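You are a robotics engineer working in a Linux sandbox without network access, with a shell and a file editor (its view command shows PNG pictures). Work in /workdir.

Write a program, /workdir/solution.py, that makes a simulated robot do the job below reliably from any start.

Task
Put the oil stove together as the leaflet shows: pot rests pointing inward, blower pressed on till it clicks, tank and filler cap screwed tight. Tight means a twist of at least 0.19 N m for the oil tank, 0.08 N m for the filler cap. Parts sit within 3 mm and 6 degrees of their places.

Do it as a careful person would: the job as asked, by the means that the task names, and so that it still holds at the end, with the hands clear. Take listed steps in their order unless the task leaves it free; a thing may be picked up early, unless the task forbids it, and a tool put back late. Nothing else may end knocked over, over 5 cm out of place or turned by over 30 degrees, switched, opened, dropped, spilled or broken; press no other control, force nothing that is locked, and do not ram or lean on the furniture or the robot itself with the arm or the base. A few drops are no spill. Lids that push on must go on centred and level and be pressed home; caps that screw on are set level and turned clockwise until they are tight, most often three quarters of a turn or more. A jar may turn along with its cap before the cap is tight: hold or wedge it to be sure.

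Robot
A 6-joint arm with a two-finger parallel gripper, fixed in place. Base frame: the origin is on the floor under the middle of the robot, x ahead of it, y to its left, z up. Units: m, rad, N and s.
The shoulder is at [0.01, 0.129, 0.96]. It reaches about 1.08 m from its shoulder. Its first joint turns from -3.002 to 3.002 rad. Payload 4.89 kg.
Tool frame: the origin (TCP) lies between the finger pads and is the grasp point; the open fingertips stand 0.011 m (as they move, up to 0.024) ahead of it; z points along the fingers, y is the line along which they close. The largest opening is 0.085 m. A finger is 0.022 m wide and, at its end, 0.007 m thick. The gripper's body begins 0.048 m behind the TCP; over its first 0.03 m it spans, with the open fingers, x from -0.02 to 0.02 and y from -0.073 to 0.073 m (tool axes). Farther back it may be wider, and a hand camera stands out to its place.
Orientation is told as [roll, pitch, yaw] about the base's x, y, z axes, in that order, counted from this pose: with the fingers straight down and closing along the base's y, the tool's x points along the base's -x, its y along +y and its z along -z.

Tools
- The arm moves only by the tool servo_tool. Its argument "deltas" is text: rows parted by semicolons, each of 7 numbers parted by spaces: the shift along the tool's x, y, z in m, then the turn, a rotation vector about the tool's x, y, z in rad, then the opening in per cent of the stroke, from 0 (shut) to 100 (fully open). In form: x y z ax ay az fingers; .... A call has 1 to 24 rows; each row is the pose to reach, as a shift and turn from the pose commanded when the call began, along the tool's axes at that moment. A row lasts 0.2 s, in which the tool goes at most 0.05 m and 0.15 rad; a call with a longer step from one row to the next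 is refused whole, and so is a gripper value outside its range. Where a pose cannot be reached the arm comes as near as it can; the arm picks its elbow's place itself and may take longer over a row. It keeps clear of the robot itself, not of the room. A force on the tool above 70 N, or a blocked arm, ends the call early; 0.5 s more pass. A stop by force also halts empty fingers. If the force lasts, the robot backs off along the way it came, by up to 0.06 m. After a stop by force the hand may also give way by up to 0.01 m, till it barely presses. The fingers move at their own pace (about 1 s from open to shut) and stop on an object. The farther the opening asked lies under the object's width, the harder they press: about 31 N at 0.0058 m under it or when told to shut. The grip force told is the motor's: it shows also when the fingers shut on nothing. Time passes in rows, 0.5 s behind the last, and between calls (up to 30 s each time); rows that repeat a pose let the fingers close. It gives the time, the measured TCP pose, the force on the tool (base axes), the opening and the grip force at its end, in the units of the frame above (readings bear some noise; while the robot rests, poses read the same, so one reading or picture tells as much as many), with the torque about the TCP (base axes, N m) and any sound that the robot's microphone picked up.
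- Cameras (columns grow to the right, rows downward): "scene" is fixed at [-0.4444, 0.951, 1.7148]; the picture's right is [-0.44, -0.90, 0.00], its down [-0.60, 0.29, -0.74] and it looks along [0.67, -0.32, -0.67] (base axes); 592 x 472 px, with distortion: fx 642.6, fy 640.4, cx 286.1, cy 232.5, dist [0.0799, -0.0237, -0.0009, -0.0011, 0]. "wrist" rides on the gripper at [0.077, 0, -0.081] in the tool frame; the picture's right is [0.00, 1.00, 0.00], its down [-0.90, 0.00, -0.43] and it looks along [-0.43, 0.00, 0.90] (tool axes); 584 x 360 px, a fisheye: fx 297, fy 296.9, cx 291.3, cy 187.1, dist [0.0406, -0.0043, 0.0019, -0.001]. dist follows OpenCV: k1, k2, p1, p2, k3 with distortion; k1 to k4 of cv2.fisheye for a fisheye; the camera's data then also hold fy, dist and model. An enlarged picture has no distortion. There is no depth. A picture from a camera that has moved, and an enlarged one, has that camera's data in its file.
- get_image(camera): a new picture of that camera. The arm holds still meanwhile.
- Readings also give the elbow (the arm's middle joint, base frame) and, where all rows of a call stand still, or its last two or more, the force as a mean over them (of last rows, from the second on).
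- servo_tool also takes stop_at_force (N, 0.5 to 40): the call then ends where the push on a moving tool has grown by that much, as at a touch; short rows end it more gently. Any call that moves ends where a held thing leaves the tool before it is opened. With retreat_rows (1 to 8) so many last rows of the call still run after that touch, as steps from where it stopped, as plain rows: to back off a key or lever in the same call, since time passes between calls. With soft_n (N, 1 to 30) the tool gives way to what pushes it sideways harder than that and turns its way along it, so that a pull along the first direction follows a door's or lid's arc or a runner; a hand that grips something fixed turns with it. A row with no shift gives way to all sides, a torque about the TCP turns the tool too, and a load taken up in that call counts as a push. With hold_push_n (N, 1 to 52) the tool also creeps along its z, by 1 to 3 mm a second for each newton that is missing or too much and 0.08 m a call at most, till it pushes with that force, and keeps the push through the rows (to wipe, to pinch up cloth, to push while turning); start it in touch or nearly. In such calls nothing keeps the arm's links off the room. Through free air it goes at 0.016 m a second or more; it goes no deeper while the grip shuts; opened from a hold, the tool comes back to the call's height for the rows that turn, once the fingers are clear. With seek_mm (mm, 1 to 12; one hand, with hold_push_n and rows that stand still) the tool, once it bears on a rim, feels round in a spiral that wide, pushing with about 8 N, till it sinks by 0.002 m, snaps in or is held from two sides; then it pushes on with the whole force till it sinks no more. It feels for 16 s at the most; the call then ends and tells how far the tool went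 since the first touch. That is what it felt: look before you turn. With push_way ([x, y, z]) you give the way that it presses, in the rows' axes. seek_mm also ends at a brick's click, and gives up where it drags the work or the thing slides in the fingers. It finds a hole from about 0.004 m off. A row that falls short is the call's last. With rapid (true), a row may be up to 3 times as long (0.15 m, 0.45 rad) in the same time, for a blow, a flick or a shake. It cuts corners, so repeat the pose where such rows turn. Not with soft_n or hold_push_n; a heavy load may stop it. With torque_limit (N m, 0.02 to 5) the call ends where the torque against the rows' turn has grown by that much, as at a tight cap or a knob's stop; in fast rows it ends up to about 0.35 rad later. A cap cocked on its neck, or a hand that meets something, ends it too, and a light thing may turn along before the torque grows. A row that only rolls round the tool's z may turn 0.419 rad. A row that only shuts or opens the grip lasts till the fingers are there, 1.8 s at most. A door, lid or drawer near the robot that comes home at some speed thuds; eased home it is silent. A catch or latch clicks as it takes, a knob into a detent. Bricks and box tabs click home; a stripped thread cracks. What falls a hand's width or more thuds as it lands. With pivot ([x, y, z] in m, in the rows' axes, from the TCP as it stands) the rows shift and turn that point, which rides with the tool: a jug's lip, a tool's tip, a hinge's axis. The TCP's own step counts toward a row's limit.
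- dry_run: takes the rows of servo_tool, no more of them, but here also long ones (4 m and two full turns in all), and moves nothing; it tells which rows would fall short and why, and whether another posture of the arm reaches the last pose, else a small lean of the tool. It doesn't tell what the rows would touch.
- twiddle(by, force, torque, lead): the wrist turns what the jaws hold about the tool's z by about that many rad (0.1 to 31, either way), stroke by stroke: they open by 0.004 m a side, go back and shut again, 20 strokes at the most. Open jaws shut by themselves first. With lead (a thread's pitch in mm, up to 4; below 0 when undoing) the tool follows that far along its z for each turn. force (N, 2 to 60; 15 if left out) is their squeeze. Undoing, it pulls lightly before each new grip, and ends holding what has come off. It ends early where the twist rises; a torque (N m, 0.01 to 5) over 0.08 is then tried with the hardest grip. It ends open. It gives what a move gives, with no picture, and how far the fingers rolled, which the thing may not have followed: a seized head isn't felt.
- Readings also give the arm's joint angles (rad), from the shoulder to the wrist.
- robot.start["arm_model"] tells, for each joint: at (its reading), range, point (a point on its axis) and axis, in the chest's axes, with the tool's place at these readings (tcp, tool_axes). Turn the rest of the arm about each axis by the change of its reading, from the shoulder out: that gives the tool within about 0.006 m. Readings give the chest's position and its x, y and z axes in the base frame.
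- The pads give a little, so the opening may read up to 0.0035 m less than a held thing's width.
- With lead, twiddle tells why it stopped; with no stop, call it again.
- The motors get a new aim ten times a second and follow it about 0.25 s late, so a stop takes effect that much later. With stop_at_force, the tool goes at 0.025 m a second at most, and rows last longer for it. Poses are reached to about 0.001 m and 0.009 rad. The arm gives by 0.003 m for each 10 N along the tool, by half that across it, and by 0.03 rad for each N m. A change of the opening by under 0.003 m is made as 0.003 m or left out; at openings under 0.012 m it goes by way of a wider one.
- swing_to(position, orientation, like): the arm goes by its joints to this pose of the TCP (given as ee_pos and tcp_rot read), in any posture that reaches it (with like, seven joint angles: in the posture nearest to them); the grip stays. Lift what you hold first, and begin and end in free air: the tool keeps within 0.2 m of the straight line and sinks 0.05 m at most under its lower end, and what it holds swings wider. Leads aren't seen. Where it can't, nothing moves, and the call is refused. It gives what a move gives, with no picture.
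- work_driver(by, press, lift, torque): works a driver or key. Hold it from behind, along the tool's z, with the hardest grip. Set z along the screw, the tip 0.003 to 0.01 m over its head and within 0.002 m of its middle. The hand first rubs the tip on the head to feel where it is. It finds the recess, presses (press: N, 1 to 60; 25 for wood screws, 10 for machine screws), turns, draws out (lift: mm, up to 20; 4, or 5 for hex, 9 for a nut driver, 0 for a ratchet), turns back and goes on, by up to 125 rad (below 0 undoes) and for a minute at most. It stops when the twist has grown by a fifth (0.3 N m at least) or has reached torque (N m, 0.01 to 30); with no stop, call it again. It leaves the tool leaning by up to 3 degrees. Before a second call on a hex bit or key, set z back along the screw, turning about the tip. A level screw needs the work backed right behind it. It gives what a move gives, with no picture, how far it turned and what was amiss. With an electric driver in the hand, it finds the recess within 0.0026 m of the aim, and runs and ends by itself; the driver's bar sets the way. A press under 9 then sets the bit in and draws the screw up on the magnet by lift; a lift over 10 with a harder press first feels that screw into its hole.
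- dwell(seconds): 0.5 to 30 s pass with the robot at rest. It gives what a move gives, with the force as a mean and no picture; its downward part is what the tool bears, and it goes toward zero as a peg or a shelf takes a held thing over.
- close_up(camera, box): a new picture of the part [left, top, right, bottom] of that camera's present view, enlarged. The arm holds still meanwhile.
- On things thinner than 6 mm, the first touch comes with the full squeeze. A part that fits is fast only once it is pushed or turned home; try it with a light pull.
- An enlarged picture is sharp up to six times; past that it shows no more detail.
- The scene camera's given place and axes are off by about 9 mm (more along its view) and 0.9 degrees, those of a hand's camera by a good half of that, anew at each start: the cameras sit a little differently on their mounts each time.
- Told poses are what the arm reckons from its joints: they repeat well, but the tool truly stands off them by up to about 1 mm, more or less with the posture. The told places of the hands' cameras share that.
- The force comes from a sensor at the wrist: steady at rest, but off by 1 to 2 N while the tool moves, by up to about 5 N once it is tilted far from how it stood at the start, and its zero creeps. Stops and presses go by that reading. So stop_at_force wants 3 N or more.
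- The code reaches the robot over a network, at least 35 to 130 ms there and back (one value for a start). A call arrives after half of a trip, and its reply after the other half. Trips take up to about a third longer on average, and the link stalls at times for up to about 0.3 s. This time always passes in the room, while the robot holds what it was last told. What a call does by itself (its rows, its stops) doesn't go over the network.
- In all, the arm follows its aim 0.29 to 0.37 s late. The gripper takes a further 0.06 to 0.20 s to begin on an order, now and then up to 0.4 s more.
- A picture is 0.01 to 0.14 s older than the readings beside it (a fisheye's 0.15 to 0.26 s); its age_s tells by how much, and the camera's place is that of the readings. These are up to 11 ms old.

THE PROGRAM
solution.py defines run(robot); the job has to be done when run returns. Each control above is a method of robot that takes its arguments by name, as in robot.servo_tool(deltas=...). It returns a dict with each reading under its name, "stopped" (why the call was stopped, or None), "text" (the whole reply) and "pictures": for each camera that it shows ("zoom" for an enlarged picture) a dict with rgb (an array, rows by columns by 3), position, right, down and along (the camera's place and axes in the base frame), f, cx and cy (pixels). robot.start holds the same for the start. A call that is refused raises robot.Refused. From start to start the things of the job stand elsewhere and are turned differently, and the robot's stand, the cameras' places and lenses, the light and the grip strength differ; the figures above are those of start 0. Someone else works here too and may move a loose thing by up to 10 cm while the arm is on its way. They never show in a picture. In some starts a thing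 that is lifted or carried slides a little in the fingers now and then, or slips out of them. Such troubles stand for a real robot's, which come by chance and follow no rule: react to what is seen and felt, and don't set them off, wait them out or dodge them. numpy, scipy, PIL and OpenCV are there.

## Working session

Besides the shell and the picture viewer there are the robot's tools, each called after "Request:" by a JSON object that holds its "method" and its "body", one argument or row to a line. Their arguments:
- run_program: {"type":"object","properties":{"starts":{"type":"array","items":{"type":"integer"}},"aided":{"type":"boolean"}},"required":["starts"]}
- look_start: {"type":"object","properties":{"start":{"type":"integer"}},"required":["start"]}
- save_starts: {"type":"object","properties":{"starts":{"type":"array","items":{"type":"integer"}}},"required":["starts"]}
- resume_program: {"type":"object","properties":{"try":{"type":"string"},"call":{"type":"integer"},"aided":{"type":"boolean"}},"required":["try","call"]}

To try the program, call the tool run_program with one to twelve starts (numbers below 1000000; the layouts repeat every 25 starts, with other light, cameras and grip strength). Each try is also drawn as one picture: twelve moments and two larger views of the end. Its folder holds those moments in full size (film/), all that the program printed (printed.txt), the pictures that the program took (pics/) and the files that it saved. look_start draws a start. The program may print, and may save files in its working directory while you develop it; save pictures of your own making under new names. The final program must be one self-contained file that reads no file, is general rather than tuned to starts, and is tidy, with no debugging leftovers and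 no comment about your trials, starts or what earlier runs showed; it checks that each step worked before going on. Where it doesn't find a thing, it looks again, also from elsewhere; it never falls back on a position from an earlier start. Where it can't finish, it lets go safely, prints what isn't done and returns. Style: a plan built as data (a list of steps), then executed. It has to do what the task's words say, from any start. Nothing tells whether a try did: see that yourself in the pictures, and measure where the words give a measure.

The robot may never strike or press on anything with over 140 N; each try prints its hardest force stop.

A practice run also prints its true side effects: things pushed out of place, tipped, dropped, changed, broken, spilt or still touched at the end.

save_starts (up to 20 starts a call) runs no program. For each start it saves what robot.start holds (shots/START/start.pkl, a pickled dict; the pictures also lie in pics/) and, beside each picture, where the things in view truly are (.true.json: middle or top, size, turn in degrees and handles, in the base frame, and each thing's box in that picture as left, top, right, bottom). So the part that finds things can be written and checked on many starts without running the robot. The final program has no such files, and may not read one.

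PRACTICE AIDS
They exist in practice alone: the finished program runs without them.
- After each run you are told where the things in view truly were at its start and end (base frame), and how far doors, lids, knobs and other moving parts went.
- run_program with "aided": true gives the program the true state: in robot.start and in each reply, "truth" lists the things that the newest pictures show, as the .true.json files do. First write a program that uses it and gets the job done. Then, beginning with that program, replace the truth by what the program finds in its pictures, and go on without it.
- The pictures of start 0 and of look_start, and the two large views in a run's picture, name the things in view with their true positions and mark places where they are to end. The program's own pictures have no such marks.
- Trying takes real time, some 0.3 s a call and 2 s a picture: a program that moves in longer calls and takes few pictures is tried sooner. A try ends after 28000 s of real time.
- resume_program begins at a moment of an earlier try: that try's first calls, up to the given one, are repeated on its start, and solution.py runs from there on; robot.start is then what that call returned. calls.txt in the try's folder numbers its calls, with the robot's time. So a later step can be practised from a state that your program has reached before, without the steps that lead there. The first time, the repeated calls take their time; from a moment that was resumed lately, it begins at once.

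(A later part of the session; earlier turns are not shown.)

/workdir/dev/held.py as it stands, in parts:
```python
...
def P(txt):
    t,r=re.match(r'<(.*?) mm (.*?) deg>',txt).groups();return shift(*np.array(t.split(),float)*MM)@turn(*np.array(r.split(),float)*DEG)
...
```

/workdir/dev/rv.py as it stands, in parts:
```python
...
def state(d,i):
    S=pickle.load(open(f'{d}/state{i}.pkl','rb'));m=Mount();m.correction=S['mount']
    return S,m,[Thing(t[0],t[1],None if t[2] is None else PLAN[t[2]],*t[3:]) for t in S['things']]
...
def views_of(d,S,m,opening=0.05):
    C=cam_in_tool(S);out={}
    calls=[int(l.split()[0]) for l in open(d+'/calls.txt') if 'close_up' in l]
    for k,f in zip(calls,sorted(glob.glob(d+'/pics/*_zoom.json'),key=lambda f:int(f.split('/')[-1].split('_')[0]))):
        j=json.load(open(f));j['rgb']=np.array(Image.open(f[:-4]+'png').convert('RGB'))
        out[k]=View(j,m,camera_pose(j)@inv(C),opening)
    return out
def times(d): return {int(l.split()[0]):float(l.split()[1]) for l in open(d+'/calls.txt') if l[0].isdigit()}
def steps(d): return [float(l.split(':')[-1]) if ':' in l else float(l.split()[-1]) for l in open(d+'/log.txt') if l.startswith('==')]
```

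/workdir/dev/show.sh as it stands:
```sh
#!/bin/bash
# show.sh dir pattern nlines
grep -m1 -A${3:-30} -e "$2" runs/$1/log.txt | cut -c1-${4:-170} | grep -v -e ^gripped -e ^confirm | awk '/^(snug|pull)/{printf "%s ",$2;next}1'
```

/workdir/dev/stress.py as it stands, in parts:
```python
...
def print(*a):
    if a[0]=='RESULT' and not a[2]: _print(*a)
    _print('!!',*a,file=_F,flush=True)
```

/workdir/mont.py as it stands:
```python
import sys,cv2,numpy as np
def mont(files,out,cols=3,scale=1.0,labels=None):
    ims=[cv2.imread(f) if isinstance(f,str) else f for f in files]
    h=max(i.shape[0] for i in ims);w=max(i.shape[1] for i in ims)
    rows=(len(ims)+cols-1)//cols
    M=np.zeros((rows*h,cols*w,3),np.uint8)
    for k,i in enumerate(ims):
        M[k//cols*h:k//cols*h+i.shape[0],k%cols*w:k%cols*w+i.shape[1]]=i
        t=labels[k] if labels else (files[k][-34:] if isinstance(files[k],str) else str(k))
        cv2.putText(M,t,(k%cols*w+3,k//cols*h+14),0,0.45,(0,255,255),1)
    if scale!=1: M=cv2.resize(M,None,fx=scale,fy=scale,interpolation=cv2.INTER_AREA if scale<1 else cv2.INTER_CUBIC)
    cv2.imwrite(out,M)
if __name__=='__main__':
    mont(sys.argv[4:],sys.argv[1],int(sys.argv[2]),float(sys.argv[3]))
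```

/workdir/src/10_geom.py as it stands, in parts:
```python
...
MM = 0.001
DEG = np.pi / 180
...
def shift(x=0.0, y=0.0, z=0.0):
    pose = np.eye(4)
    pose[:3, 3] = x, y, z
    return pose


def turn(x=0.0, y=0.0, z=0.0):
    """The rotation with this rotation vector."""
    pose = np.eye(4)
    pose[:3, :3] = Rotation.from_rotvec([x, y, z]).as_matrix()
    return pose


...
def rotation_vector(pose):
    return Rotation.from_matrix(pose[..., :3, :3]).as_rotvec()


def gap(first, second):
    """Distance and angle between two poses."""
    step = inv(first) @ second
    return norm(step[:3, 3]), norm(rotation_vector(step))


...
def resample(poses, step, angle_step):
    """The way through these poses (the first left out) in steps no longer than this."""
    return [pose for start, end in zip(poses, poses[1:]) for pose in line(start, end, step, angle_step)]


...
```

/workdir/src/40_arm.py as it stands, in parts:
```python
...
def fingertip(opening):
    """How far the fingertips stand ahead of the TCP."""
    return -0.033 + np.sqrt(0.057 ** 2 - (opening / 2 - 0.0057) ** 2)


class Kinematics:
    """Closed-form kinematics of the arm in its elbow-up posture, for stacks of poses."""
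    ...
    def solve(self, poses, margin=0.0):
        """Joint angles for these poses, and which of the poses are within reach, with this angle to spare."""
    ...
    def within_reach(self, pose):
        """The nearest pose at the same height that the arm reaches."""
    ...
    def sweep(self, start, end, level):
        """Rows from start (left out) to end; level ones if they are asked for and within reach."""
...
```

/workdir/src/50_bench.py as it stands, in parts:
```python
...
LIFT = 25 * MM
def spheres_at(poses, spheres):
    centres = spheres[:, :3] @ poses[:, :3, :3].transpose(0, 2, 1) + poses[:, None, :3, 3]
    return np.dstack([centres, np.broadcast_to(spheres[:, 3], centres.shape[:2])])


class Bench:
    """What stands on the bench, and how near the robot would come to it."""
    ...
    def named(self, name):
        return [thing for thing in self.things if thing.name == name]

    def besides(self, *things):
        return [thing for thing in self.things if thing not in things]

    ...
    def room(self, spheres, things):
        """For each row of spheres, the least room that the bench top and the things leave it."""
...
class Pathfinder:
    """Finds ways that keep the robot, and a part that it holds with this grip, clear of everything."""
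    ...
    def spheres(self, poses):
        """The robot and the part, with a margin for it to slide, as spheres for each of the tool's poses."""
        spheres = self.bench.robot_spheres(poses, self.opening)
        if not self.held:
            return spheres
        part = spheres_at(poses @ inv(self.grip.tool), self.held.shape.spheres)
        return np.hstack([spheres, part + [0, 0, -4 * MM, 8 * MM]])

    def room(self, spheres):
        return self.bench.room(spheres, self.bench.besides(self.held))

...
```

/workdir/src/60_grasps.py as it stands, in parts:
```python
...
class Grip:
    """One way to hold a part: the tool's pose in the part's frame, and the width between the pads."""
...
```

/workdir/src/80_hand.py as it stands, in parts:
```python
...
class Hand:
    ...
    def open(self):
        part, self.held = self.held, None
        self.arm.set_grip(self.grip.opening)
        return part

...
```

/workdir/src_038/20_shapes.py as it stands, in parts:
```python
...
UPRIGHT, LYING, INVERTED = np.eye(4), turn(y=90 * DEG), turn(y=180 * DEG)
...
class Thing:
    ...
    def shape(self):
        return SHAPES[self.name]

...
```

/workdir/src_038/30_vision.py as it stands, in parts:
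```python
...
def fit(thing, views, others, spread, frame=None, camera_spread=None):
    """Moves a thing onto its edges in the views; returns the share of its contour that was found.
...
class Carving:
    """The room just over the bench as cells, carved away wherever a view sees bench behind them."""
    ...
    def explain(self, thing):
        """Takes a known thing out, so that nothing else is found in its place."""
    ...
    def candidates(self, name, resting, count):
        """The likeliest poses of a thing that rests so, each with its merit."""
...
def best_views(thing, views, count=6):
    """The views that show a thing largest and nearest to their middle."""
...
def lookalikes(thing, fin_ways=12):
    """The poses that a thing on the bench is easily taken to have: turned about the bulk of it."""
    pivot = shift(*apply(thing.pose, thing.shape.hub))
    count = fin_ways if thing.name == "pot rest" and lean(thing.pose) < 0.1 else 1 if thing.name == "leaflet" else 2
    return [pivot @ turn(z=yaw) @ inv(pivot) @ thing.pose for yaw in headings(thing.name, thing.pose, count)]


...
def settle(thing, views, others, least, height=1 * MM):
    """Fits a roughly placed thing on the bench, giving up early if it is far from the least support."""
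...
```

Request:
{"method": "run_program", "body": {
  "starts": [132,110,111,112,113,114,115,116]
}}

```text
start 132: the program ran to its end; ended at 922 s after 446 calls; force stops 0; side effects: none; picture: runs/043_start132/film.png
truly, at the start (base frame, m): stove base middle [0.391, -0.681, 0.791], turned 179.0 degrees; air riser middle [0.832, -0.496, 0.775], turned 126.0 degrees; brass burner head middle [0.74, -0.493, 0.753], turned -178.0 degrees; flame sleeve middle [0.671, -0.731, 0.794], turned -13.0 degrees; pot rest middle [0.121, -0.821, 0.795], turned 145.0 degrees; pot rest middle [0.213, -0.845, 0.795], turned 148.0 degrees; pot rest middle [0.02, -0.818, 0.795], turned -20.0 degrees; pot rest middle [0.057, -0.508, 0.795], turned 3.0 degrees; battery blower middle [0.473, -0.49, 0.767], turned -121.0 degrees; oil tank middle [0.71, -0.622, 0.768], turned 10.0 degrees; filler cap middle [0.201, -0.489, 0.747], turned -82.0 degrees
truly, at the end (base frame, m): stove base middle [0.391, -0.68, 0.791], turned 178.0 degrees; air riser middle [0.392, -0.681, 0.807], turned 32.0 degrees; brass burner head middle [0.392, -0.681, 0.842], turned 147.0 degrees; flame sleeve middle [0.392, -0.68, 0.826], turned -33.0 degrees; pot rest middle [0.39, -0.743, 0.852], turned -91.0 degrees; pot rest middle [0.393, -0.618, 0.852], turned 89.0 degrees; pot rest middle [0.453, -0.682, 0.852], turned -1.0 degrees; pot rest middle [0.329, -0.678, 0.852], turned 178.0 degrees; battery blower middle [0.556, -0.685, 0.813], turned 103.0 degrees; oil tank middle [0.227, -0.676, 0.882], turned -74.0 degrees; filler cap middle [0.227, -0.676, 0.926], turned -97.0 degrees
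air riser onto the peg: the riser slipped out of the fingers
pot rest 4 into a socket, fin inward: the pot rest is not as it was
The stove is put together.

start 110: the program ran to its end; ended at 905 s after 443 calls; force stops 0; side effects: none; picture: runs/043_start110/film.png
truly, at the start (base frame, m): stove base middle [0.709, -0.165, 0.791], turned -134.0 degrees; air riser middle [0.815, 0.071, 0.775], turned -118.0 degrees; brass burner head middle [0.926, -0.043, 0.753], turned -156.0 degrees; flame sleeve middle [0.996, 0.024, 0.794], turned 138.0 degrees; pot rest middle [0.527, -0.072, 0.795], turned -88.0 degrees; pot rest middle [0.419, -0.23, 0.795], turned 30.0 degrees; pot rest middle [0.672, -0.547, 0.795], turned -83.0 degrees; pot rest middle [0.285, -0.4, 0.795], turned -103.0 degrees; battery blower middle [0.927, 0.172, 0.767], turned 76.0 degrees; oil tank middle [0.671, 0.07, 0.768], turned -161.0 degrees; filler cap middle [0.536, -0.353, 0.747], turned 120.0 degrees; pot rest block middle [0.451, -0.394, 0.758], turned -45.0 degrees
truly, at the end (base frame, m): stove base middle [0.708, -0.165, 0.791], turned -134.0 degrees; air riser middle [0.708, -0.164, 0.807], turned -135.0 degrees; brass burner head middle [0.708, -0.165, 0.842], turned 177.0 degrees; flame sleeve middle [0.708, -0.165, 0.826], turned 65.0 degrees; pot rest middle [0.664, -0.122, 0.852], turned 136.0 degrees; pot rest middle [0.666, -0.209, 0.852], turned -134.0 degrees; pot rest middle [0.753, -0.208, 0.852], turned -43.0 degrees; pot rest middle [0.752, -0.12, 0.852], turned 46.0 degrees; battery blower middle [0.823, -0.045, 0.813], turned 151.0 degrees; oil tank middle [0.594, -0.284, 0.882], turned -73.0 degrees; filler cap middle [0.594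, -0.284, 0.926], turned 117.0 degrees
pot rest 1 into a socket, fin inward: there is no clear way for the arm
pot rest 1 into a socket, fin inward: there is no clear way for the arm
The stove is put together.

start 111: the program ran to its end; ended at 996 s after 487 calls; force stops 0; side effects: none; picture: runs/043_start111/film.png
truly, at the start (base frame, m): stove base middle [0.681, 0.567, 0.791], turned -44.0 degrees; air riser middle [0.437, 0.742, 0.775], turned -95.0 degrees; brass burner head middle [0.353, 0.744, 0.753], turned -122.0 degrees; flame sleeve middle [0.499, 0.81, 0.794], turned 123.0 degrees; pot rest middle [0.849, 0.17, 0.795], turned 97.0 degrees; pot rest middle [0.663, 0.331, 0.795], turned 6.0 degrees; pot rest middle [0.705, 0.273, 0.795], turned 56.0 degrees; pot rest middle [0.959, 0.562, 0.795], turned 65.0 degrees; battery blower middle [0.503, 0.501, 0.767], turned 142.0 degrees; oil tank middle [0.343, 0.628, 0.768], turned -144.0 degrees; filler cap middle [0.908, 0.259, 0.747], turned -95.0 degrees
truly, at the end (base frame, m): stove base middle [0.681, 0.567, 0.791], turned -44.0 degrees; air riser middle [0.681, 0.567, 0.807], turned -114.0 degrees; brass burner head middle [0.681, 0.566, 0.842], turned -149.0 degrees; flame sleeve middle [0.681, 0.568, 0.826], turned 67.0 degrees; pot rest middle [0.638, 0.522, 0.852], turned -133.0 degrees; pot rest middle [0.636, 0.61, 0.852], turned 136.0 degrees; pot rest middle [0.726, 0.524, 0.852], turned -44.0 degrees; pot rest middle [0.724, 0.612, 0.852], turned 46.0 degrees; battery blower middle [0.562, 0.681, 0.813], turned -149.0 degrees; oil tank middle [0.8, 0.453, 0.882], turned 3.0 degrees; filler cap middle [0.8, 0.453, 0.926], turned -92.0 degrees
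pot rest 4 into a socket, fin inward: the pot rest is not to be seen
The stove is put together.

start 112: the program ran to its end; ended at 818 s after 401 calls; force stops 0; side effects: none; picture: runs/043_start112/film.png
truly, at the start (base frame, m): stove base middle [0.72, -0.327, 0.791], turned -133.0 degrees; air riser middle [0.826, -0.032, 0.775], turned 147.0 degrees; brass burner head middle [0.674, -0.132, 0.753], turned 174.0 degrees; flame sleeve middle [0.904, -0.11, 0.794], turned -56.0 degrees; pot rest middle [0.52, -0.754, 0.795], turned 100.0 degrees; pot rest middle [0.34, -0.572, 0.795], turned 0.0 degrees; pot rest middle [0.363, -0.396, 0.795], turned -177.0 degrees; pot rest middle [0.587, -0.566, 0.795], turned 140.0 degrees; battery blower middle [0.869, 0.085, 0.767], turned -34.0 degrees; oil tank middle [1.104, -0.247, 0.768], turned 26.0 degrees; filler cap middle [0.489, -0.306, 0.747], turned -132.0 degrees; pot rest block middle [0.45, -0.535, 0.758], turned -45.0 degrees
truly, at the end (base frame, m): stove base middle [0.719, -0.326, 0.791], turned -133.0 degrees; air riser middle [0.719, -0.326, 0.807], turned 112.0 degrees; brass burner head middle [0.719, -0.327, 0.842], turned 153.0 degrees; flame sleeve middle [0.719, -0.326, 0.826], turned -72.0 degrees; pot rest middle [0.674, -0.284, 0.852], turned 137.0 degrees; pot rest middle [0.765, -0.369, 0.852], turned -43.0 degrees; pot rest middle [0.761, -0.281, 0.852], turned 47.0 degrees; pot rest middle [0.677, -0.372, 0.852], turned -133.0 degrees; battery blower middle [0.831, -0.205, 0.813], turned 107.0 degrees; oil tank middle [0.607, -0.447, 0.882], turned -97.0 degrees; filler cap middle [0.607, -0.447, 0.926], turned -158.0 degrees
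The stove is put together.

start 113: the program ran to its end; ended at 946 s after 452 calls; force stops 0; side effects: none; picture: runs/043_start113/film.png
truly, at the start (base frame, m): stove base middle [0.56, 0.574, 0.791], turned -45.0 degrees; air riser middle [0.295, 0.863, 0.775], turned 139.0 degrees; brass burner head middle [0.288, 0.643, 0.753], turned 100.0 degrees; flame sleeve middle [0.482, 0.927, 0.794], turned -25.0 degrees; pot rest middle [0.814, 0.5, 0.795], turned -152.0 degrees; pot rest middle [0.519, 0.379, 0.795], turned 177.0 degrees; pot rest middle [0.888, 0.3, 0.795], turned 44.0 degrees; pot rest middle [0.701, 0.382, 0.795], turned 18.0 degrees; battery blower middle [0.638, 0.754, 0.767], turned 167.0 degrees; oil tank middle [0.363, 0.745, 0.768], turned -122.0 degrees; filler cap middle [0.432, 0.451, 0.747], turned -44.0 degrees
truly, at the end (base frame, m): stove base middle [0.56, 0.574, 0.791], turned -45.0 degrees; air riser middle [0.56, 0.574, 0.807], turned 117.0 degrees; brass burner head middle [0.559, 0.574, 0.842], turned 90.0 degrees; flame sleeve middle [0.56, 0.573, 0.826], turned -91.0 degrees; pot rest middle [0.516, 0.53, 0.852], turned -135.0 degrees; pot rest middle [0.516, 0.618, 0.852], turned 135.0 degrees; pot rest middle [0.604, 0.618, 0.852], turned 44.0 degrees; pot rest middle [0.604, 0.53, 0.852], turned -45.0 degrees; battery blower middle [0.443, 0.691, 0.813], turned -151.0 degrees; oil tank middle [0.676, 0.457, 0.882], turned -101.0 degrees; filler cap middle [0.676, 0.457, 0.926], turned -81.0 degrees
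flame sleeve into the bowl: the sleeve slipped out of the fingers
The stove is put together.

start 114: the program ran to its end; ended at 838 s after 399 calls; force stops 0; side effects: none; picture: runs/043_start114/film.png
truly, at the start (base frame, m): stove base middle [0.424, 0.581, 0.791], turned 44.0 degrees; air riser middle [0.409, 0.859, 0.775], turned -3.0 degrees; brass burner head middle [0.181, 0.643, 0.753], turned -53.0 degrees; flame sleeve middle [0.185, 0.846, 0.794], turned -126.0 degrees; pot rest middle [0.585, 0.369, 0.795], turned 156.0 degrees; pot rest middle [0.565, 0.269, 0.795], turned 109.0 degrees; pot rest middle [0.544, 0.464, 0.795], turned 77.0 degrees; pot rest middle [0.692, 0.141, 0.795], turned -140.0 degrees; battery blower middle [0.156, 0.568, 0.767], turned -50.0 degrees; oil tank middle [0.301, 0.723, 0.768], turned 147.0 degrees; filler cap middle [0.64, 0.399, 0.747], turned 43.0 degrees
truly, at the end (base frame, m): stove base middle [0.424, 0.581, 0.791], turned 44.0 degrees; air riser middle [0.424, 0.581, 0.807], turned -20.0 degrees; brass burner head middle [0.424, 0.581, 0.842], turned -80.0 degrees; flame sleeve middle [0.424, 0.581, 0.826], turned -163.0 degrees; pot rest middle [0.467, 0.536, 0.852], turned -46.0 degrees; pot rest middle [0.381, 0.626, 0.852], turned 133.0 degrees; pot rest middle [0.469, 0.624, 0.852], turned 44.0 degrees; pot rest middle [0.379, 0.539, 0.852], turned -136.0 degrees; battery blower middle [0.305, 0.468, 0.813], turned -137.0 degrees; oil tank middle [0.544, 0.695, 0.882], turned -10.0 degrees; filler cap middle [0.544, 0.695, 0.926], turned 31.0 degrees
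The stove is put together.

start 115: the program ran to its end; ended at 870 s after 430 calls; force stops 0; side effects: none; picture: runs/043_start115/film.png
truly, at the start (base frame, m): stove base middle [0.626, 0.55, 0.791], turned -40.0 degrees; air riser middle [0.552, 0.862, 0.775], turned 55.0 degrees; brass burner head middle [0.241, 0.774, 0.753], turned 14.0 degrees; flame sleeve middle [0.416, 0.891, 0.794], turned -56.0 degrees; pot rest middle [0.726, 0.282, 0.795], turned 76.0 degrees; pot rest middle [0.987, 0.252, 0.795], turned 98.0 degrees; pot rest middle [0.579, 0.321, 0.795], turned 12.0 degrees; pot rest middle [0.847, 0.396, 0.795], turned 157.0 degrees; battery blower middle [0.474, 0.44, 0.767], turned 145.0 degrees; oil tank middle [0.434, 0.742, 0.768], turned -132.0 degrees; filler cap middle [0.781, 0.102, 0.747], turned 115.0 degrees; pot rest block middle [0.853, 0.274, 0.758], turned 45.0 degrees
truly, at the end (base frame, m): stove base middle [0.626, 0.55, 0.791], turned -40.0 degrees; air riser middle [0.627, 0.55, 0.807], turned 36.0 degrees; brass burner head middle [0.627, 0.55, 0.842], turned -25.0 degrees; flame sleeve middle [0.626, 0.551, 0.826], turned -100.0 degrees; pot rest middle [0.667, 0.598, 0.852], turned 49.0 degrees; pot rest middle [0.579, 0.59, 0.852], turned 139.0 degrees; pot rest middle [0.673, 0.51, 0.852], turned -40.0 degrees; pot rest middle [0.586, 0.503, 0.852], turned -131.0 degrees; battery blower middle [0.5, 0.657, 0.813], turned -145.0 degrees; oil tank middle [0.752, 0.444, 0.882], turned -103.0 degrees; filler cap middle [0.752, 0.444, 0.926], turned 121.0 degrees
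The stove is put together.

start 116: the program ran to its end; ended at 1065 s after 535 calls; force stops 0; side effects: none; picture: runs/043_start116/film.png
truly, at the start (base frame, m): stove base middle [0.533, 0.471, 0.791], turned -45.0 degrees; air riser middle [0.139, 0.602, 0.775], turned 103.0 degrees; brass burner head middle [0.37, 0.398, 0.753], turned -69.0 degrees; flame sleeve middle [0.275, 0.784, 0.794], turned 152.0 degrees; pot rest middle [0.849, 0.174, 0.795], turned 168.0 degrees; pot rest middle [0.624, 0.115, 0.795], turned 7.0 degrees; pot rest middle [0.903, 0.404, 0.795], turned 104.0 degrees; pot rest middle [0.767, 0.467, 0.795], turned 168.0 degrees; battery blower middle [0.141, 0.737, 0.767], turned -1.0 degrees; oil tank middle [0.239, 0.565, 0.768], turned 25.0 degrees; filler cap middle [0.422, 0.338, 0.747], turned -159.0 degrees
truly, at the end (base frame, m): stove base middle [0.533, 0.471, 0.791], turned -45.0 degrees; air riser middle [0.533, 0.471, 0.807], turned 74.0 degrees; brass burner head middle [0.533, 0.472, 0.842], turned -71.0 degrees; flame sleeve middle [0.534, 0.471, 0.826], turned 126.0 degrees; pot rest middle [0.49, 0.515, 0.852], turned 134.0 degrees; pot rest middle [0.577, 0.515, 0.852], turned 44.0 degrees; pot rest middle [0.577, 0.427, 0.852], turned -45.0 degrees; pot rest middle [0.489, 0.427, 0.852], turned -136.0 degrees; battery blower middle [0.417, 0.589, 0.813], turned -98.0 degrees; oil tank middle [0.649, 0.353, 0.882], turned -1.0 degrees; filler cap middle [0.649, 0.353, 0.926], turned 177.0 degrees
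flame sleeve into the bowl: the sleeve is not as it was
pot rest 4 into a socket, fin inward: the pot rest slipped out of the fingers
blower pressed onto the spigot: the arm was held up on its way (None)
blower pressed onto the spigot: the arm was held up on its way (None)
oil tank screwed onto the valve: the tank does not lie right between the fingers
The stove is put together.
```

```bash
cd /workdir; dev/show.sh 043_start110 '== pot rest 1' 16 170; echo; grep -B4 -A3 '^!!' runs/043_start116/log.txt | sed -n '17,60p' | grep -v -e ^confirm | cut -c1-170; echo; awk '{ if (match($0,/err \[[^]]*\]/)) { s=substr($0,RSTART+5,RLENGTH-6); split(s,a," "); if (a[1]*a[1]+a[2]*a[2]+a[3]*a[3]>60 && $3=="travel") print } }' runs/043_start116/trace.txt | cut -c1-330; echo; dev/show.sh 043_start111 '^found pot rest' 5 200; dev/show.sh 043_start111 '== pot rest 4' 6 200
```

```text
== pot rest 1 into a socket, fin inward : 235.4
move True <675.1 -568.9 738.6 mm -0.1 0.0 96.5 deg> <1.5 -0.0 93.5 mm -179.3 0.0 15.7 deg> <769.4 -222.7 795.9 mm -0.0 -0.1 136.1 deg>
loose 0.8057 1 <0.1 0.4 0.3 mm 0.0 -0.0 0.1 deg> #26
held [0.668 0.674 0.969 0.966] <1.4 0.0 10.8 mm -0.7 -0.2 -0.1 deg> #27
replanned True <1.9 -0.3 104.4 mm -178.6 0.2 15.2 deg> <769.4 -222.7 795.9 mm -0.0 -0.1 136.1 deg>
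!! pot rest 1 into a socket, fin inward: there is no clear way for the arm
held [0.945 0.951 0.95 0.952] <-0.0 -0.1 0.2 mm -0.0 0.1 -0.0 deg> #28
put down 0.0001418 [0.2 -0.1 1.2]
missing [] #29
move True <675.1 -568.9 738.6 mm -0.1 0.0 96.5 deg> <2.7 -0.0 100.4 mm -179.3 0.0 15.7 deg> <769.4 -222.7 795.9 mm -0.0 -0.1 136.1 deg>
loose 0.8544 1 <0.3 0.4 0.2 mm 0.0 -0.0 -0.1 deg> #30
held [0.911 0.917 0.912 0.916] <0.5 -0.2 -0.2 mm 0.1 0.1 0.0 deg> #31
!! pot rest 1 into a socket, fin inward: there is no clear way for the arm

move False <953.2 245.9 751.0 mm -66.1 74.1 -74.0 deg> <-0.0 -18.4 47.3 mm -54.3 54.3 77.6 deg> <828.1 -6.5 751.6 mm -86.4 -29.6 29.6 deg>
--
loose 0.8293 1 <-0.0 -0.3 0.4 mm -0.4 0.1 -0.0 deg> #71
gripped 0.054 0.054
held [0.989 0.989 0.989 0.989] <-0.2 -0.4 0.6 mm -0.3 0.0 0.1 deg> #72
tipping <158.6 736.3 792.5 mm -0.9 -119.7 -0.3 deg> 38
!! blower pressed onto the spigot: the arm was held up on its way (None)
!! blower pressed onto the spigot: the arm was held up on its way (None)
held [0.0907 0.316 0.282 0.276 0.274 0.331 0.275 0.366 0.137 0.357 0.231 0.244] <5.3 0.2 0.0 mm 0.1 0.7 -0.1 deg> #73
put down 0.01813 [-0.6 0.2 1]
missing [] #74
--
pull -1.95 0.0001
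pull -5.68 0.0001
again <-0.8 0.2 -0.3 mm 0.3 -0.2 0.1 deg>
gripped 0.0592 0.056
!! oil tank screwed onto the valve: the tank does not lie right between the fingers
missing [] #89
move True <649.4 354.1 833.9 mm -0.1 -0.1 179.7 deg> <0.0 0.0 57.5 mm 0.0 180.0 0.0 deg> <649.4 354.1 833.8 mm -0.1 -0.1 179.7 deg>
--
carrier [0.757 0.779 0.786] 192 <0.0 -0.0 0.0 mm -0.0 0.0 -0.0 deg> #115
seated sleeve [0.822 0.82] <0.4 -0.8 0.4 mm -0.0 0.1 0.1 deg> #116
carrier [0.765 0.762 0.786] 191 <0.0 -0.0 -0.0 mm -0.0 0.0 -0.0 deg> #117
seated pot rest [0.806 0.806] <-0.0 -0.2 0.8 mm -0.2 0.1 -0.0 deg> #118
!! The stove is put together.

: 426.6 travel set_down 24  <858.7 186.3 839.8 mm -7.5 139.6 2.9 deg> err [70.9 129 14.1] 6.2deg [-2 0 0] [-0.03 -0.22 -0.06] 0.0144 stopped in row 16: the held thing left the tool; the commanded pose is now the measured one
: 612.6 travel carry_over 44  <414.7 589.0 887.5 mm -19.1 148.2 5.4 deg> err [-1.46 0.084 10.3] 0.8deg [-4 -0.4 17.6] [-0.08 -0.23 -0.12] 0.0536 
: 616.4 travel set_down 15  <338.1 694.4 830.6 mm -75.9 131.6 18.7 deg> err [4.66 -1.65 6.43] 1.3deg [7.6 -6.7 29.6] [-0.35 -0.36 0.03] 0.0536 

found pot rest False <684.8 333.3 740.2 mm 0.1 0.0 -173.9 deg> <846.0 191.9 739.7 mm 0.0 -0.0 -82.6 deg> <717.0 291.4 739.8 mm 0.0 -0.0 -124.1 deg>
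found riser False <437.2 741.7 739.7 mm -0.1 0.0 5.9 deg>
found cap False <907.9 259.0 740.6 mm -0.0 -0.0 1.2 deg>
missing ['pot rest'] #1
found pot rest False
missing ['pot rest'] #2
== pot rest 4 into a socket, fin inward : 450.1
!! pot rest 4 into a socket, fin inward: the pot rest is not to be seen
found pot rest False <969.1 581.8 739.5 mm -0.0 -0.0 -112.9 deg>
missing [] #51
move False <969.1 581.8 739.5 mm -0.0 -0.0 -112.9 deg> <47.1 -0.0 107.7 mm -163.1 0.0 76.1 deg> <683.9 387.4 740.0 mm -0.0 -0.0 -150.0 deg>
loose 0.5318 1 <1.5 -1.5 -0.1 mm -0.0 -0.0 -0.1 deg> #52
```

```bash
cd /workdir; python mont.py v/a.png 3 0.75 runs/043_start116/o072.jpg runs/043_start116/o073.jpg runs/043_start116/o074.jpg runs/043_start111/o051.jpg runs/043_start111/o052.jpg runs/043_start110/o031.jpg; grep -A12 "612.6 travel" runs/043_start116/trace.txt | cut -c1-200
```

```text
: 612.6 travel carry_over 44  <414.7 589.0 887.5 mm -19.1 148.2 5.4 deg> err [-1.46 0.084 10.3] 0.8deg [-4 -0.4 17.6] [-0.08 -0.23 -0.12] 0.0536 
: 616.4 travel set_down 15  <338.1 694.4 830.6 mm -75.9 131.6 18.7 deg> err [4.66 -1.65 6.43] 1.3deg [7.6 -6.7 29.6] [-0.35 -0.36 0.03] 0.0536 
: 618.2 travel set_down 5  <293.1 717.2 824.1 mm -76.9 132.1 20.7 deg> err [-0.342 1.15 -0.074] 0.6deg [6.9 -4 27.4] [-0.29 -0.17 0.02] 0.0532 
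: 622.3 glide come_down 2 {'stop_at_force': 20} <292.4 716.6 823.4 mm -76.3 132.3 20.9 deg> err [-1.04 0.552 -0.774] 0.6deg [4.9 0 25.2] [-0.13 0 -0.01] 0.0532 
: 623.7 creep set_down 6 {'stop_at_force': 6} <292.5 716.6 818.2 mm -76.5 132.1 20.9 deg> err [-0.942 0.552 15] 0.6deg [-0.5 0 0.5] [-0.1 -0.02 -0.02] 0.0532 stopped in row 4: the force on the tool ch
: 625.7 creep set_down 29 {'stop_at_force': 4} <292.7 716.8 817.3 mm -76.3 132.1 20.8 deg> err [-0.742 0.752 22.1] 0.5deg [-0.6 0.2 1] [-0.07 -0.02 -0.06] 0.0532 stopped in row 7: the force on the too
: 627.0 open release 1  <292.7 716.8 817.3 mm -76.3 132.1 20.8 deg> err [0 0 0] 0.0deg [-0.58 0.24 1.07] [-0.09 -0.03 -0.05] 0.0705 
: 630.7 glide back_off 15 {'stop_at_force': 20} <275.8 687.6 875.7 mm -76.3 132.1 20.8 deg> err [-0.0107 0.447 -0.235] 0.0deg [-0.5 0.2 0.8] [-0.06 -0.04 -0.07] 0.0705 
: 632.0 withdraw let_go 3  <267.6 674.5 901.8 mm -76.3 132.1 20.8 deg> err [-0.731 0.0103 0.171] 0.0deg [-0.2 0.2 1.2] [-0.07 0.01 -0.04] 0.0705 
: 633.9 withdraw let_go 6  <267.9 674.0 981.9 mm -76.3 132.1 20.8 deg> err [0.3 -0.5 0.1] 0.0deg [-1.2 0.2 0.8] [-0.06 -0.13 -0.09] 0.0705 
: 635.0 let_go recover 1  <267.9 674.1 981.9 mm -76.3 132.1 20.8 deg> err [0 0.1 0] 0.0deg [-1.2 0.25 0.84] [-0.05 -0.09 -0.07] 0.0852 
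: 636.9 travel circle 6  <320.8 652.2 995.0 mm -96.1 142.0 8.4 deg> err [-0.515 -0.288 -0.217] 0.0deg [-0.1 -0.5 1] [0.02 0.01 0.01] 0.0852 
: 641.2 travel circle 12  <403.8 621.0 979.5 mm -156.3 59.7 29.4 deg> err [0.0168 0.556 -0.117] 0.1deg [0.6 -0.4 1.8] [-0.01 0.02 0.03] 0.0852 
```

View /workdir/v/a.png

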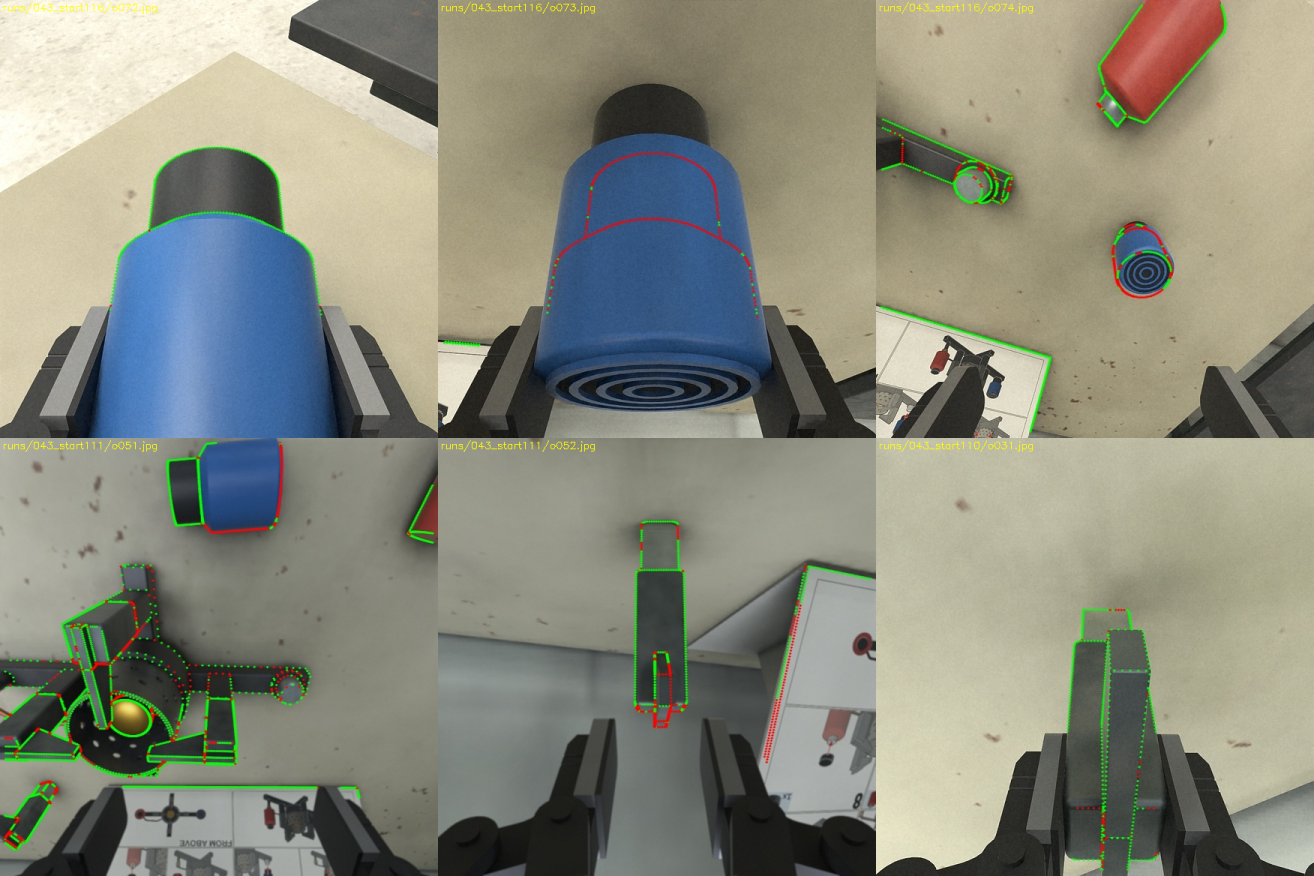

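```bash
cd /workdir; cat dev/rv.py dev/held.py; ls runs/043_start116/pics | head -5; ls runs/043_start116/pics | wc -l
```

```text
# offline helper: views and states of a run
exec(open('/workdir/load.py').read())
import json,re
from PIL import Image
def state(d,i):
    S=pickle.load(open(f'{d}/state{i}.pkl','rb'));m=Mount();m.correction=S['mount']
    return S,m,[Thing(t[0],t[1],None if t[2] is None else PLAN[t[2]],*t[3:]) for t in S['things']]
def cam_in_tool(S):
    st=S['start'];p=shift(*st['ee_pos']);p[:3,:3]=Rotation.from_euler('xyz',st['tcp_rot']).as_matrix()
    return inv(p@FINGERS_DOWN)@camera_pose(st['pictures']['wrist'])
def views_of(d,S,m,opening=0.05):
    C=cam_in_tool(S);out={}
    calls=[int(l.split()[0]) for l in open(d+'/calls.txt') if 'close_up' in l]
    for k,f in zip(calls,sorted(glob.glob(d+'/pics/*_zoom.json'),key=lambda f:int(f.split('/')[-1].split('_')[0]))):
        j=json.load(open(f));j['rgb']=np.array(Image.open(f[:-4]+'png').convert('RGB'))
        out[k]=View(j,m,camera_pose(j)@inv(C),opening)
    return out
def times(d): return {int(l.split()[0]):float(l.split()[1]) for l in open(d+'/calls.txt') if l[0].isdigit()}
def steps(d): return [float(l.split(':')[-1]) if ':' in l else float(l.split()[-1]) for l in open(d+'/log.txt') if l.startswith('==')]
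# recorded first grasps: (run, step, name, source, tool, loose view, held views)
exec(open('/workdir/dev/rv.py').read())
def P(txt):
    t,r=re.match(r'<(.*?) mm (.*?) deg>',txt).groups();return shift(*np.array(t.split(),float)*MM)@turn(*np.array(r.split(),float)*DEG)
def grasps(d,which):
    L=open(d+'/log.txt').read().split('\n');t=times(d);S,m,T=state(d,0);V=None
    heads=[i for i,l in enumerate(L) if l.startswith('==') and 'inspect' not in l]
    for si,i in enumerate(heads[:10]):
        if PLAN[si].part not in which or not L[i+1].startswith('move'): continue
        blk=[l for l in L[i+2:i+8] if not l.startswith(('confirm','gripped'))]
        if not(blk[0].startswith('loose') and blk[1].startswith('held')): continue
        src,tool,goal=[P(x) for x in re.findall(r'<.*?>',L[i+1])];t0=float(L[i].split()[-1])
        g=min(GRIPS[PLAN[si].part],key=lambda g:sum(gap(g.tool,tool)))
        if V is None: V=views_of(d,S,m,0.05)
        ks=[k for k in sorted(V) if t[k]>t0+1][:3];vs=[V[k] for k in ks]
        vs[0].fingers=hand_spheres(round(g.opening,3))[0]
        for v in vs[1:]: v.fingers=hand_spheres(round(g.width,3))[0]
        yield si,PLAN[si].part,src,g,vs
RUNS=[d for d in sorted(glob.glob('/workdir/runs/0[23][0-9]_*')) if d.split('/')[-1][:3] in('024','030')]
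000_scene.json
000_scene.png
000_wrist.json
000_wrist.png
004_zoom.json
204
```

```bash
cd /workdir; cat > /tmp/a.py <<'EOF'
exec(open('/workdir/dev/held.py').read())
def log(*a,**k): pass
# --- 116: slid blower
d='runs/043_start116';S,m,T=state(d,7);V=views_of(d,S,m,0.054);t=times(d)
L=open(d+'/log.txt').read().split('\n');i=[n for n,l in enumerate(L) if l.startswith('== blower')][0]
src,tool,goal=[P(x) for x in re.findall(r'<.*?>',L[i+1])]
k=[k for k in sorted(V) if t[k]>618][0];v=V[k]
pose=v.tool@inv(tool);pads=v.tool@shift(z=fingertip(.054)-12*MM)
for sink in (0,15,30):
  out=[]
  for droop in (0,15,-15,30,-30,45,-45):
    th=Thing('blower',shift(z=-sink*MM)@pads@turn(y=droop*DEG)@inv(pads)@pose)
    for share in (1,.3): s=fit(th,[v],[],share*np.array([7*MM,.4*MM,7*MM,.005,.16,.005]),pads)
    r=inv(pads)@th.pose@inv(pose)@pads
    out.append('%.2f(%.0f %.0f %.0f)'%(s,r[0,3]/MM,r[2,3]/MM,rotation_vector(r)[1]/DEG))
  print(sink,*out)
# --- 110
d='runs/043_start110';S,m,T=state(d,3);B=Bench(Kinematics(S['start']),S['z'],T);B.inner=S['inner']
part=min(B.named('pot rest'),key=lambda p:norm(p.pose[:2,3]-[.675,-.569]));g=Grip('pot rest',P('<2.7 -0.0 100.4 mm -179.3 0.0 15.7 deg>'),.0248)
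goal=P('<769.4 -222.7 795.9 mm -0.0 -0.1 136.1 deg>');F=Pathfinder(B,.015,part,g)
for rise in range(0,90,10):
    p=shift(z=(36.3+rise)*MM)@goal@g.tool;q=B.kinematics.within_reach(p)
    print(rise,'%.0f'%(gap(p,q)[0]/MM),B.room(spheres_at((q@inv(g.tool))[None],part.shape.spheres),B.besides(part))/MM,F.room(F.spheres(q[None]))/MM)
# --- 111, 96
for d,xy in ('runs/043_start111',(.969,.582)),('runs/039_start96',(.775,.644)):
  S,m,T=state(d,0);V=views_of(d,S,m,0.085);t=times(d);t0=steps(d)[0];vs=[V[k] for k in sorted(V) if t[k]<=t0+.3];print(d,len(vs))
  for name,views in ('first',vs[:-12]),('second',vs[-12:]),('all',vs):
    C=Carving(views,S['hue'],S['z'])
    c,r=np.int32((np.array(xy)-C.low)/C.CELL);before=C.filled['grey'][:,r,c].round(1)
    for th in T: C.explain(th)
    cand=C.candidates('pot rest',UPRIGHT,30)
    print(name,C.top[r,c],before,C.filled['grey'][3,r,c],[(n,round(mm,2)) for n,(mm,p) in enumerate(cand) if norm(p[:2,3]-xy)<.03],len(cand))
EOF
python /tmp/a.py
```

```text
0 0.26(-0 0 17) 0.29(0 -1 17) 0.32(5 1 -2) 0.28(0 -1 17) 0.38(9 6 -10) 0.14(-11 -6 47) 0.33(11 7 -14)
15 0.69(16 19 4) 0.89(16 19 1) 0.91(16 19 1) 0.44(13 15 8) 0.93(16 19 1) 0.28(-1 2 19) 0.17(-0 22 -53)
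30 0.92(16 19 1) 0.92(16 19 1) 0.91(16 19 1) 0.56(16 20 19) 0.87(16 19 1) 0.56(16 20 20) 0.38(23 21 -41)
0 0 [5.6958] [-5.4495]
10 0 [15.2911] [3.3763]
20 0 [25.] [13.2203]
30 0 [25.] [20.5891]
40 0 [25.] [20.5677]
50 0 [25.] [21.4403]
60 0 [25.] [25.]
70 0 [25.] [25.]
80 0 [25.] [25.]
runs/043_start111 27
first 1 [1.  1.  1.  1.  1.  0.8 0.8 0.4 0.  0.  0.  0.  0.  0. ] 1.0 [(28, 0.36)] 30
second 1 [0.9 1.  1.  1.  1.  0.  0.  0.  0.  0.  0.  0.  0.  0. ] 1.0 [] 30
all 1 [0.9 1.  1.  1.  1.  1.  0.8 0.7 0.  0.  0.  0.  0.  0. ] 1.0 [(24, 0.37)] 30
runs/039_start96 27
first 1 [1. 1. 1. 1. 1. 1. 1. 1. 1. 1. 1. 1. 1. 1.] 1.0 [(3, 0.44)] 30
second 1 [1.  1.  1.  1.  1.  1.  1.  1.  1.  1.  1.  1.  0.8 0.8] 1.0 [(0, 0.46), (3, 0.42)] 30
all 1 [1. 1. 1. 1. 1. 1. 1. 1. 1. 1. 1. 1. 1. 1.] 1.0 [(0, 0.47), (5, 0.44)] 30
```

```bash
cd /workdir; cat > /tmp/a.py <<'EOF'
exec(open('/workdir/dev/held.py').read())
def log(*a,**k): pass
d='runs/043_start110';S,m,T=state(d,3);B=Bench(Kinematics(S['start']),S['z'],T);B.inner=S['inner']
part=min(B.named('pot rest'),key=lambda p:norm(p.pose[:2,3]-[.675,-.569]));g=Grip('pot rest',P('<2.7 -0.0 100.4 mm -179.3 0.0 15.7 deg>'),.0248)
goal=P('<769.4 -222.7 795.9 mm -0.0 -0.1 136.1 deg>');F=Pathfinder(B,.015,part,g);K=B.kinematics
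start=shift(z=LIFT)@part.pose@g.tool;end=shift(z=56.3*MM)@goal@g.tool
print(K.solve([start,end]))
for top in max(start[2,3],end[2,3])+np.array([0,.03,.06,.1,.14,.19,.25]):
    corners=[K.within_reach(shift(z=top-p[2,3])@p) for p in (start,end)];way=[start]
    for c in (*corners,end):
        if max(gap(way[-1],c))>MM or c is end: way+=K.sweep(way[-1],c,True)
    ps=np.array(resample(way,.015,.06));room=F.room(F.spheres(ps));print('%.3f'%top,[round(gap(c,shift(z=top-p[2,3])@p)[0]/MM) for c,p in zip(corners,(start,end))],np.int32(room/MM)[::2])
for d,xy in ('runs/043_start111',(.969,.582)),('runs/039_start96',(.775,.644)):
  S,m,T=state(d,0);V=views_of(d,S,m,0.085);t=times(d);t0=steps(d)[0];vs=[V[k] for k in sorted(V) if t[k]<=t0+.3]
  for name,views in ('first',vs[:-12]),('all',vs):
    C=Carving(views,S['hue'],S['z']);t1=time.time()
    for th in T: C.explain(th)
    r=[]
    for mm,p in C.candidates('pot rest',UPRIGHT,40):
        best=0
        for pose in lookalikes(Thing('pot rest',p),4):
            th=Thing('pot rest',pose);best=max(best,settle(th,best_views(th,views),T,.3))
        r.append((round(best,2),round(mm,2),bool(norm(p[:2,3]-xy)<.03),np.round(p[:2,3],2).tolist()))
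    print(name,sorted(r)[::-1][:5],time.time()-t1)
EOF
python /tmp/a.py
```

```text
(array([[-0.8777,  0.884 ,  1.0571,  2.0884,  1.6662,  0.5721],
       [-0.4682,  0.5656,  1.3827,  2.1152,  1.6207,  0.2939]]), array([ True,  True]))
0.953 [0, 0] [ 6  5  6 13 25 25 25 24 24 16  1 -7  7 23 25 25 17 13 13]
0.983 [0, 0] [ 6  4  4  5  7 19 25 25 25 25 25 11  0 13 25 25 25 25 25 21 13]
1.013 [0, 0] [ 5  3  2  2  3  6 13 25 25 25 25 25 21 10 19 25 25 25 25 25 25 25 22 13]
1.053 [0, 0] [ 5  1  0  0  0  1  3  7 19 25 25 25 25 25 24 25 25 25 25 25 25 25 25 25 25 24 21]
1.093 [0, 0] [ 4  0 -3 -5 -6 -5 -3  0  5 13 25 25 25 25 25 25 25 25 25 25 25 25 25 25 25 25 25 25 25 21]
1.143 [0, 0] [  3  -3  -8 -12 -15 -16 -16 -15 -12  -8  -2   4  13  24  25  25  25  25  25  25  25  25  25  25  25  25  25  25  25  25  25  25  25  24  13]
1.203 [28, 0] [  3  -4  -9 -13 -16 -16 -15 -13  -8  -3   3  13  23  25  25  25  25  25  25  25  25  25  25  25  25  25  25  25  25  25  25  25  25  25  25  25  25  13]
first [(0.49, 0.36, True, [0.96, 0.58]), (0.29, 0.39, False, [0.96, 0.04]), (0.28, 0.38, False, [0.91, -0.0]), (0.27, 0.39, False, [1.0, 0.08]), (0.26, 0.39, False, [0.98, 0.06])] 13.284013271331787
all [(0.55, 0.32, False, [0.64, 1.02]), (0.37, 0.37, True, [0.97, 0.58]), (0.27, 0.36, False, [0.99, 0.07]), (0.26, 0.45, False, [0.91, -0.0]), (0.24, 0.38, False, [1.04, 0.82])] 17.232361793518066
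first [(0.44, 0.37, False, [0.88, -0.03]), (0.39, 0.4, False, [0.96, 0.04]), (0.36, 0.44, True, [0.77, 0.64]), (0.34, 0.36, False, [0.92, 0.0]), (0.26, 0.36, False, [0.99, 0.07])] 16.97104573249817
all [(0.43, 0.44, False, [0.87, -0.04]), (0.33, 0.44, True, [0.77, 0.64]), (0.32, 0.37, False, [0.91, -0.01]), (0.27, 0.44, False, [0.8, 0.98]), (0.27, 0.37, False, [0.96, 0.04])] 19.316930770874023
```

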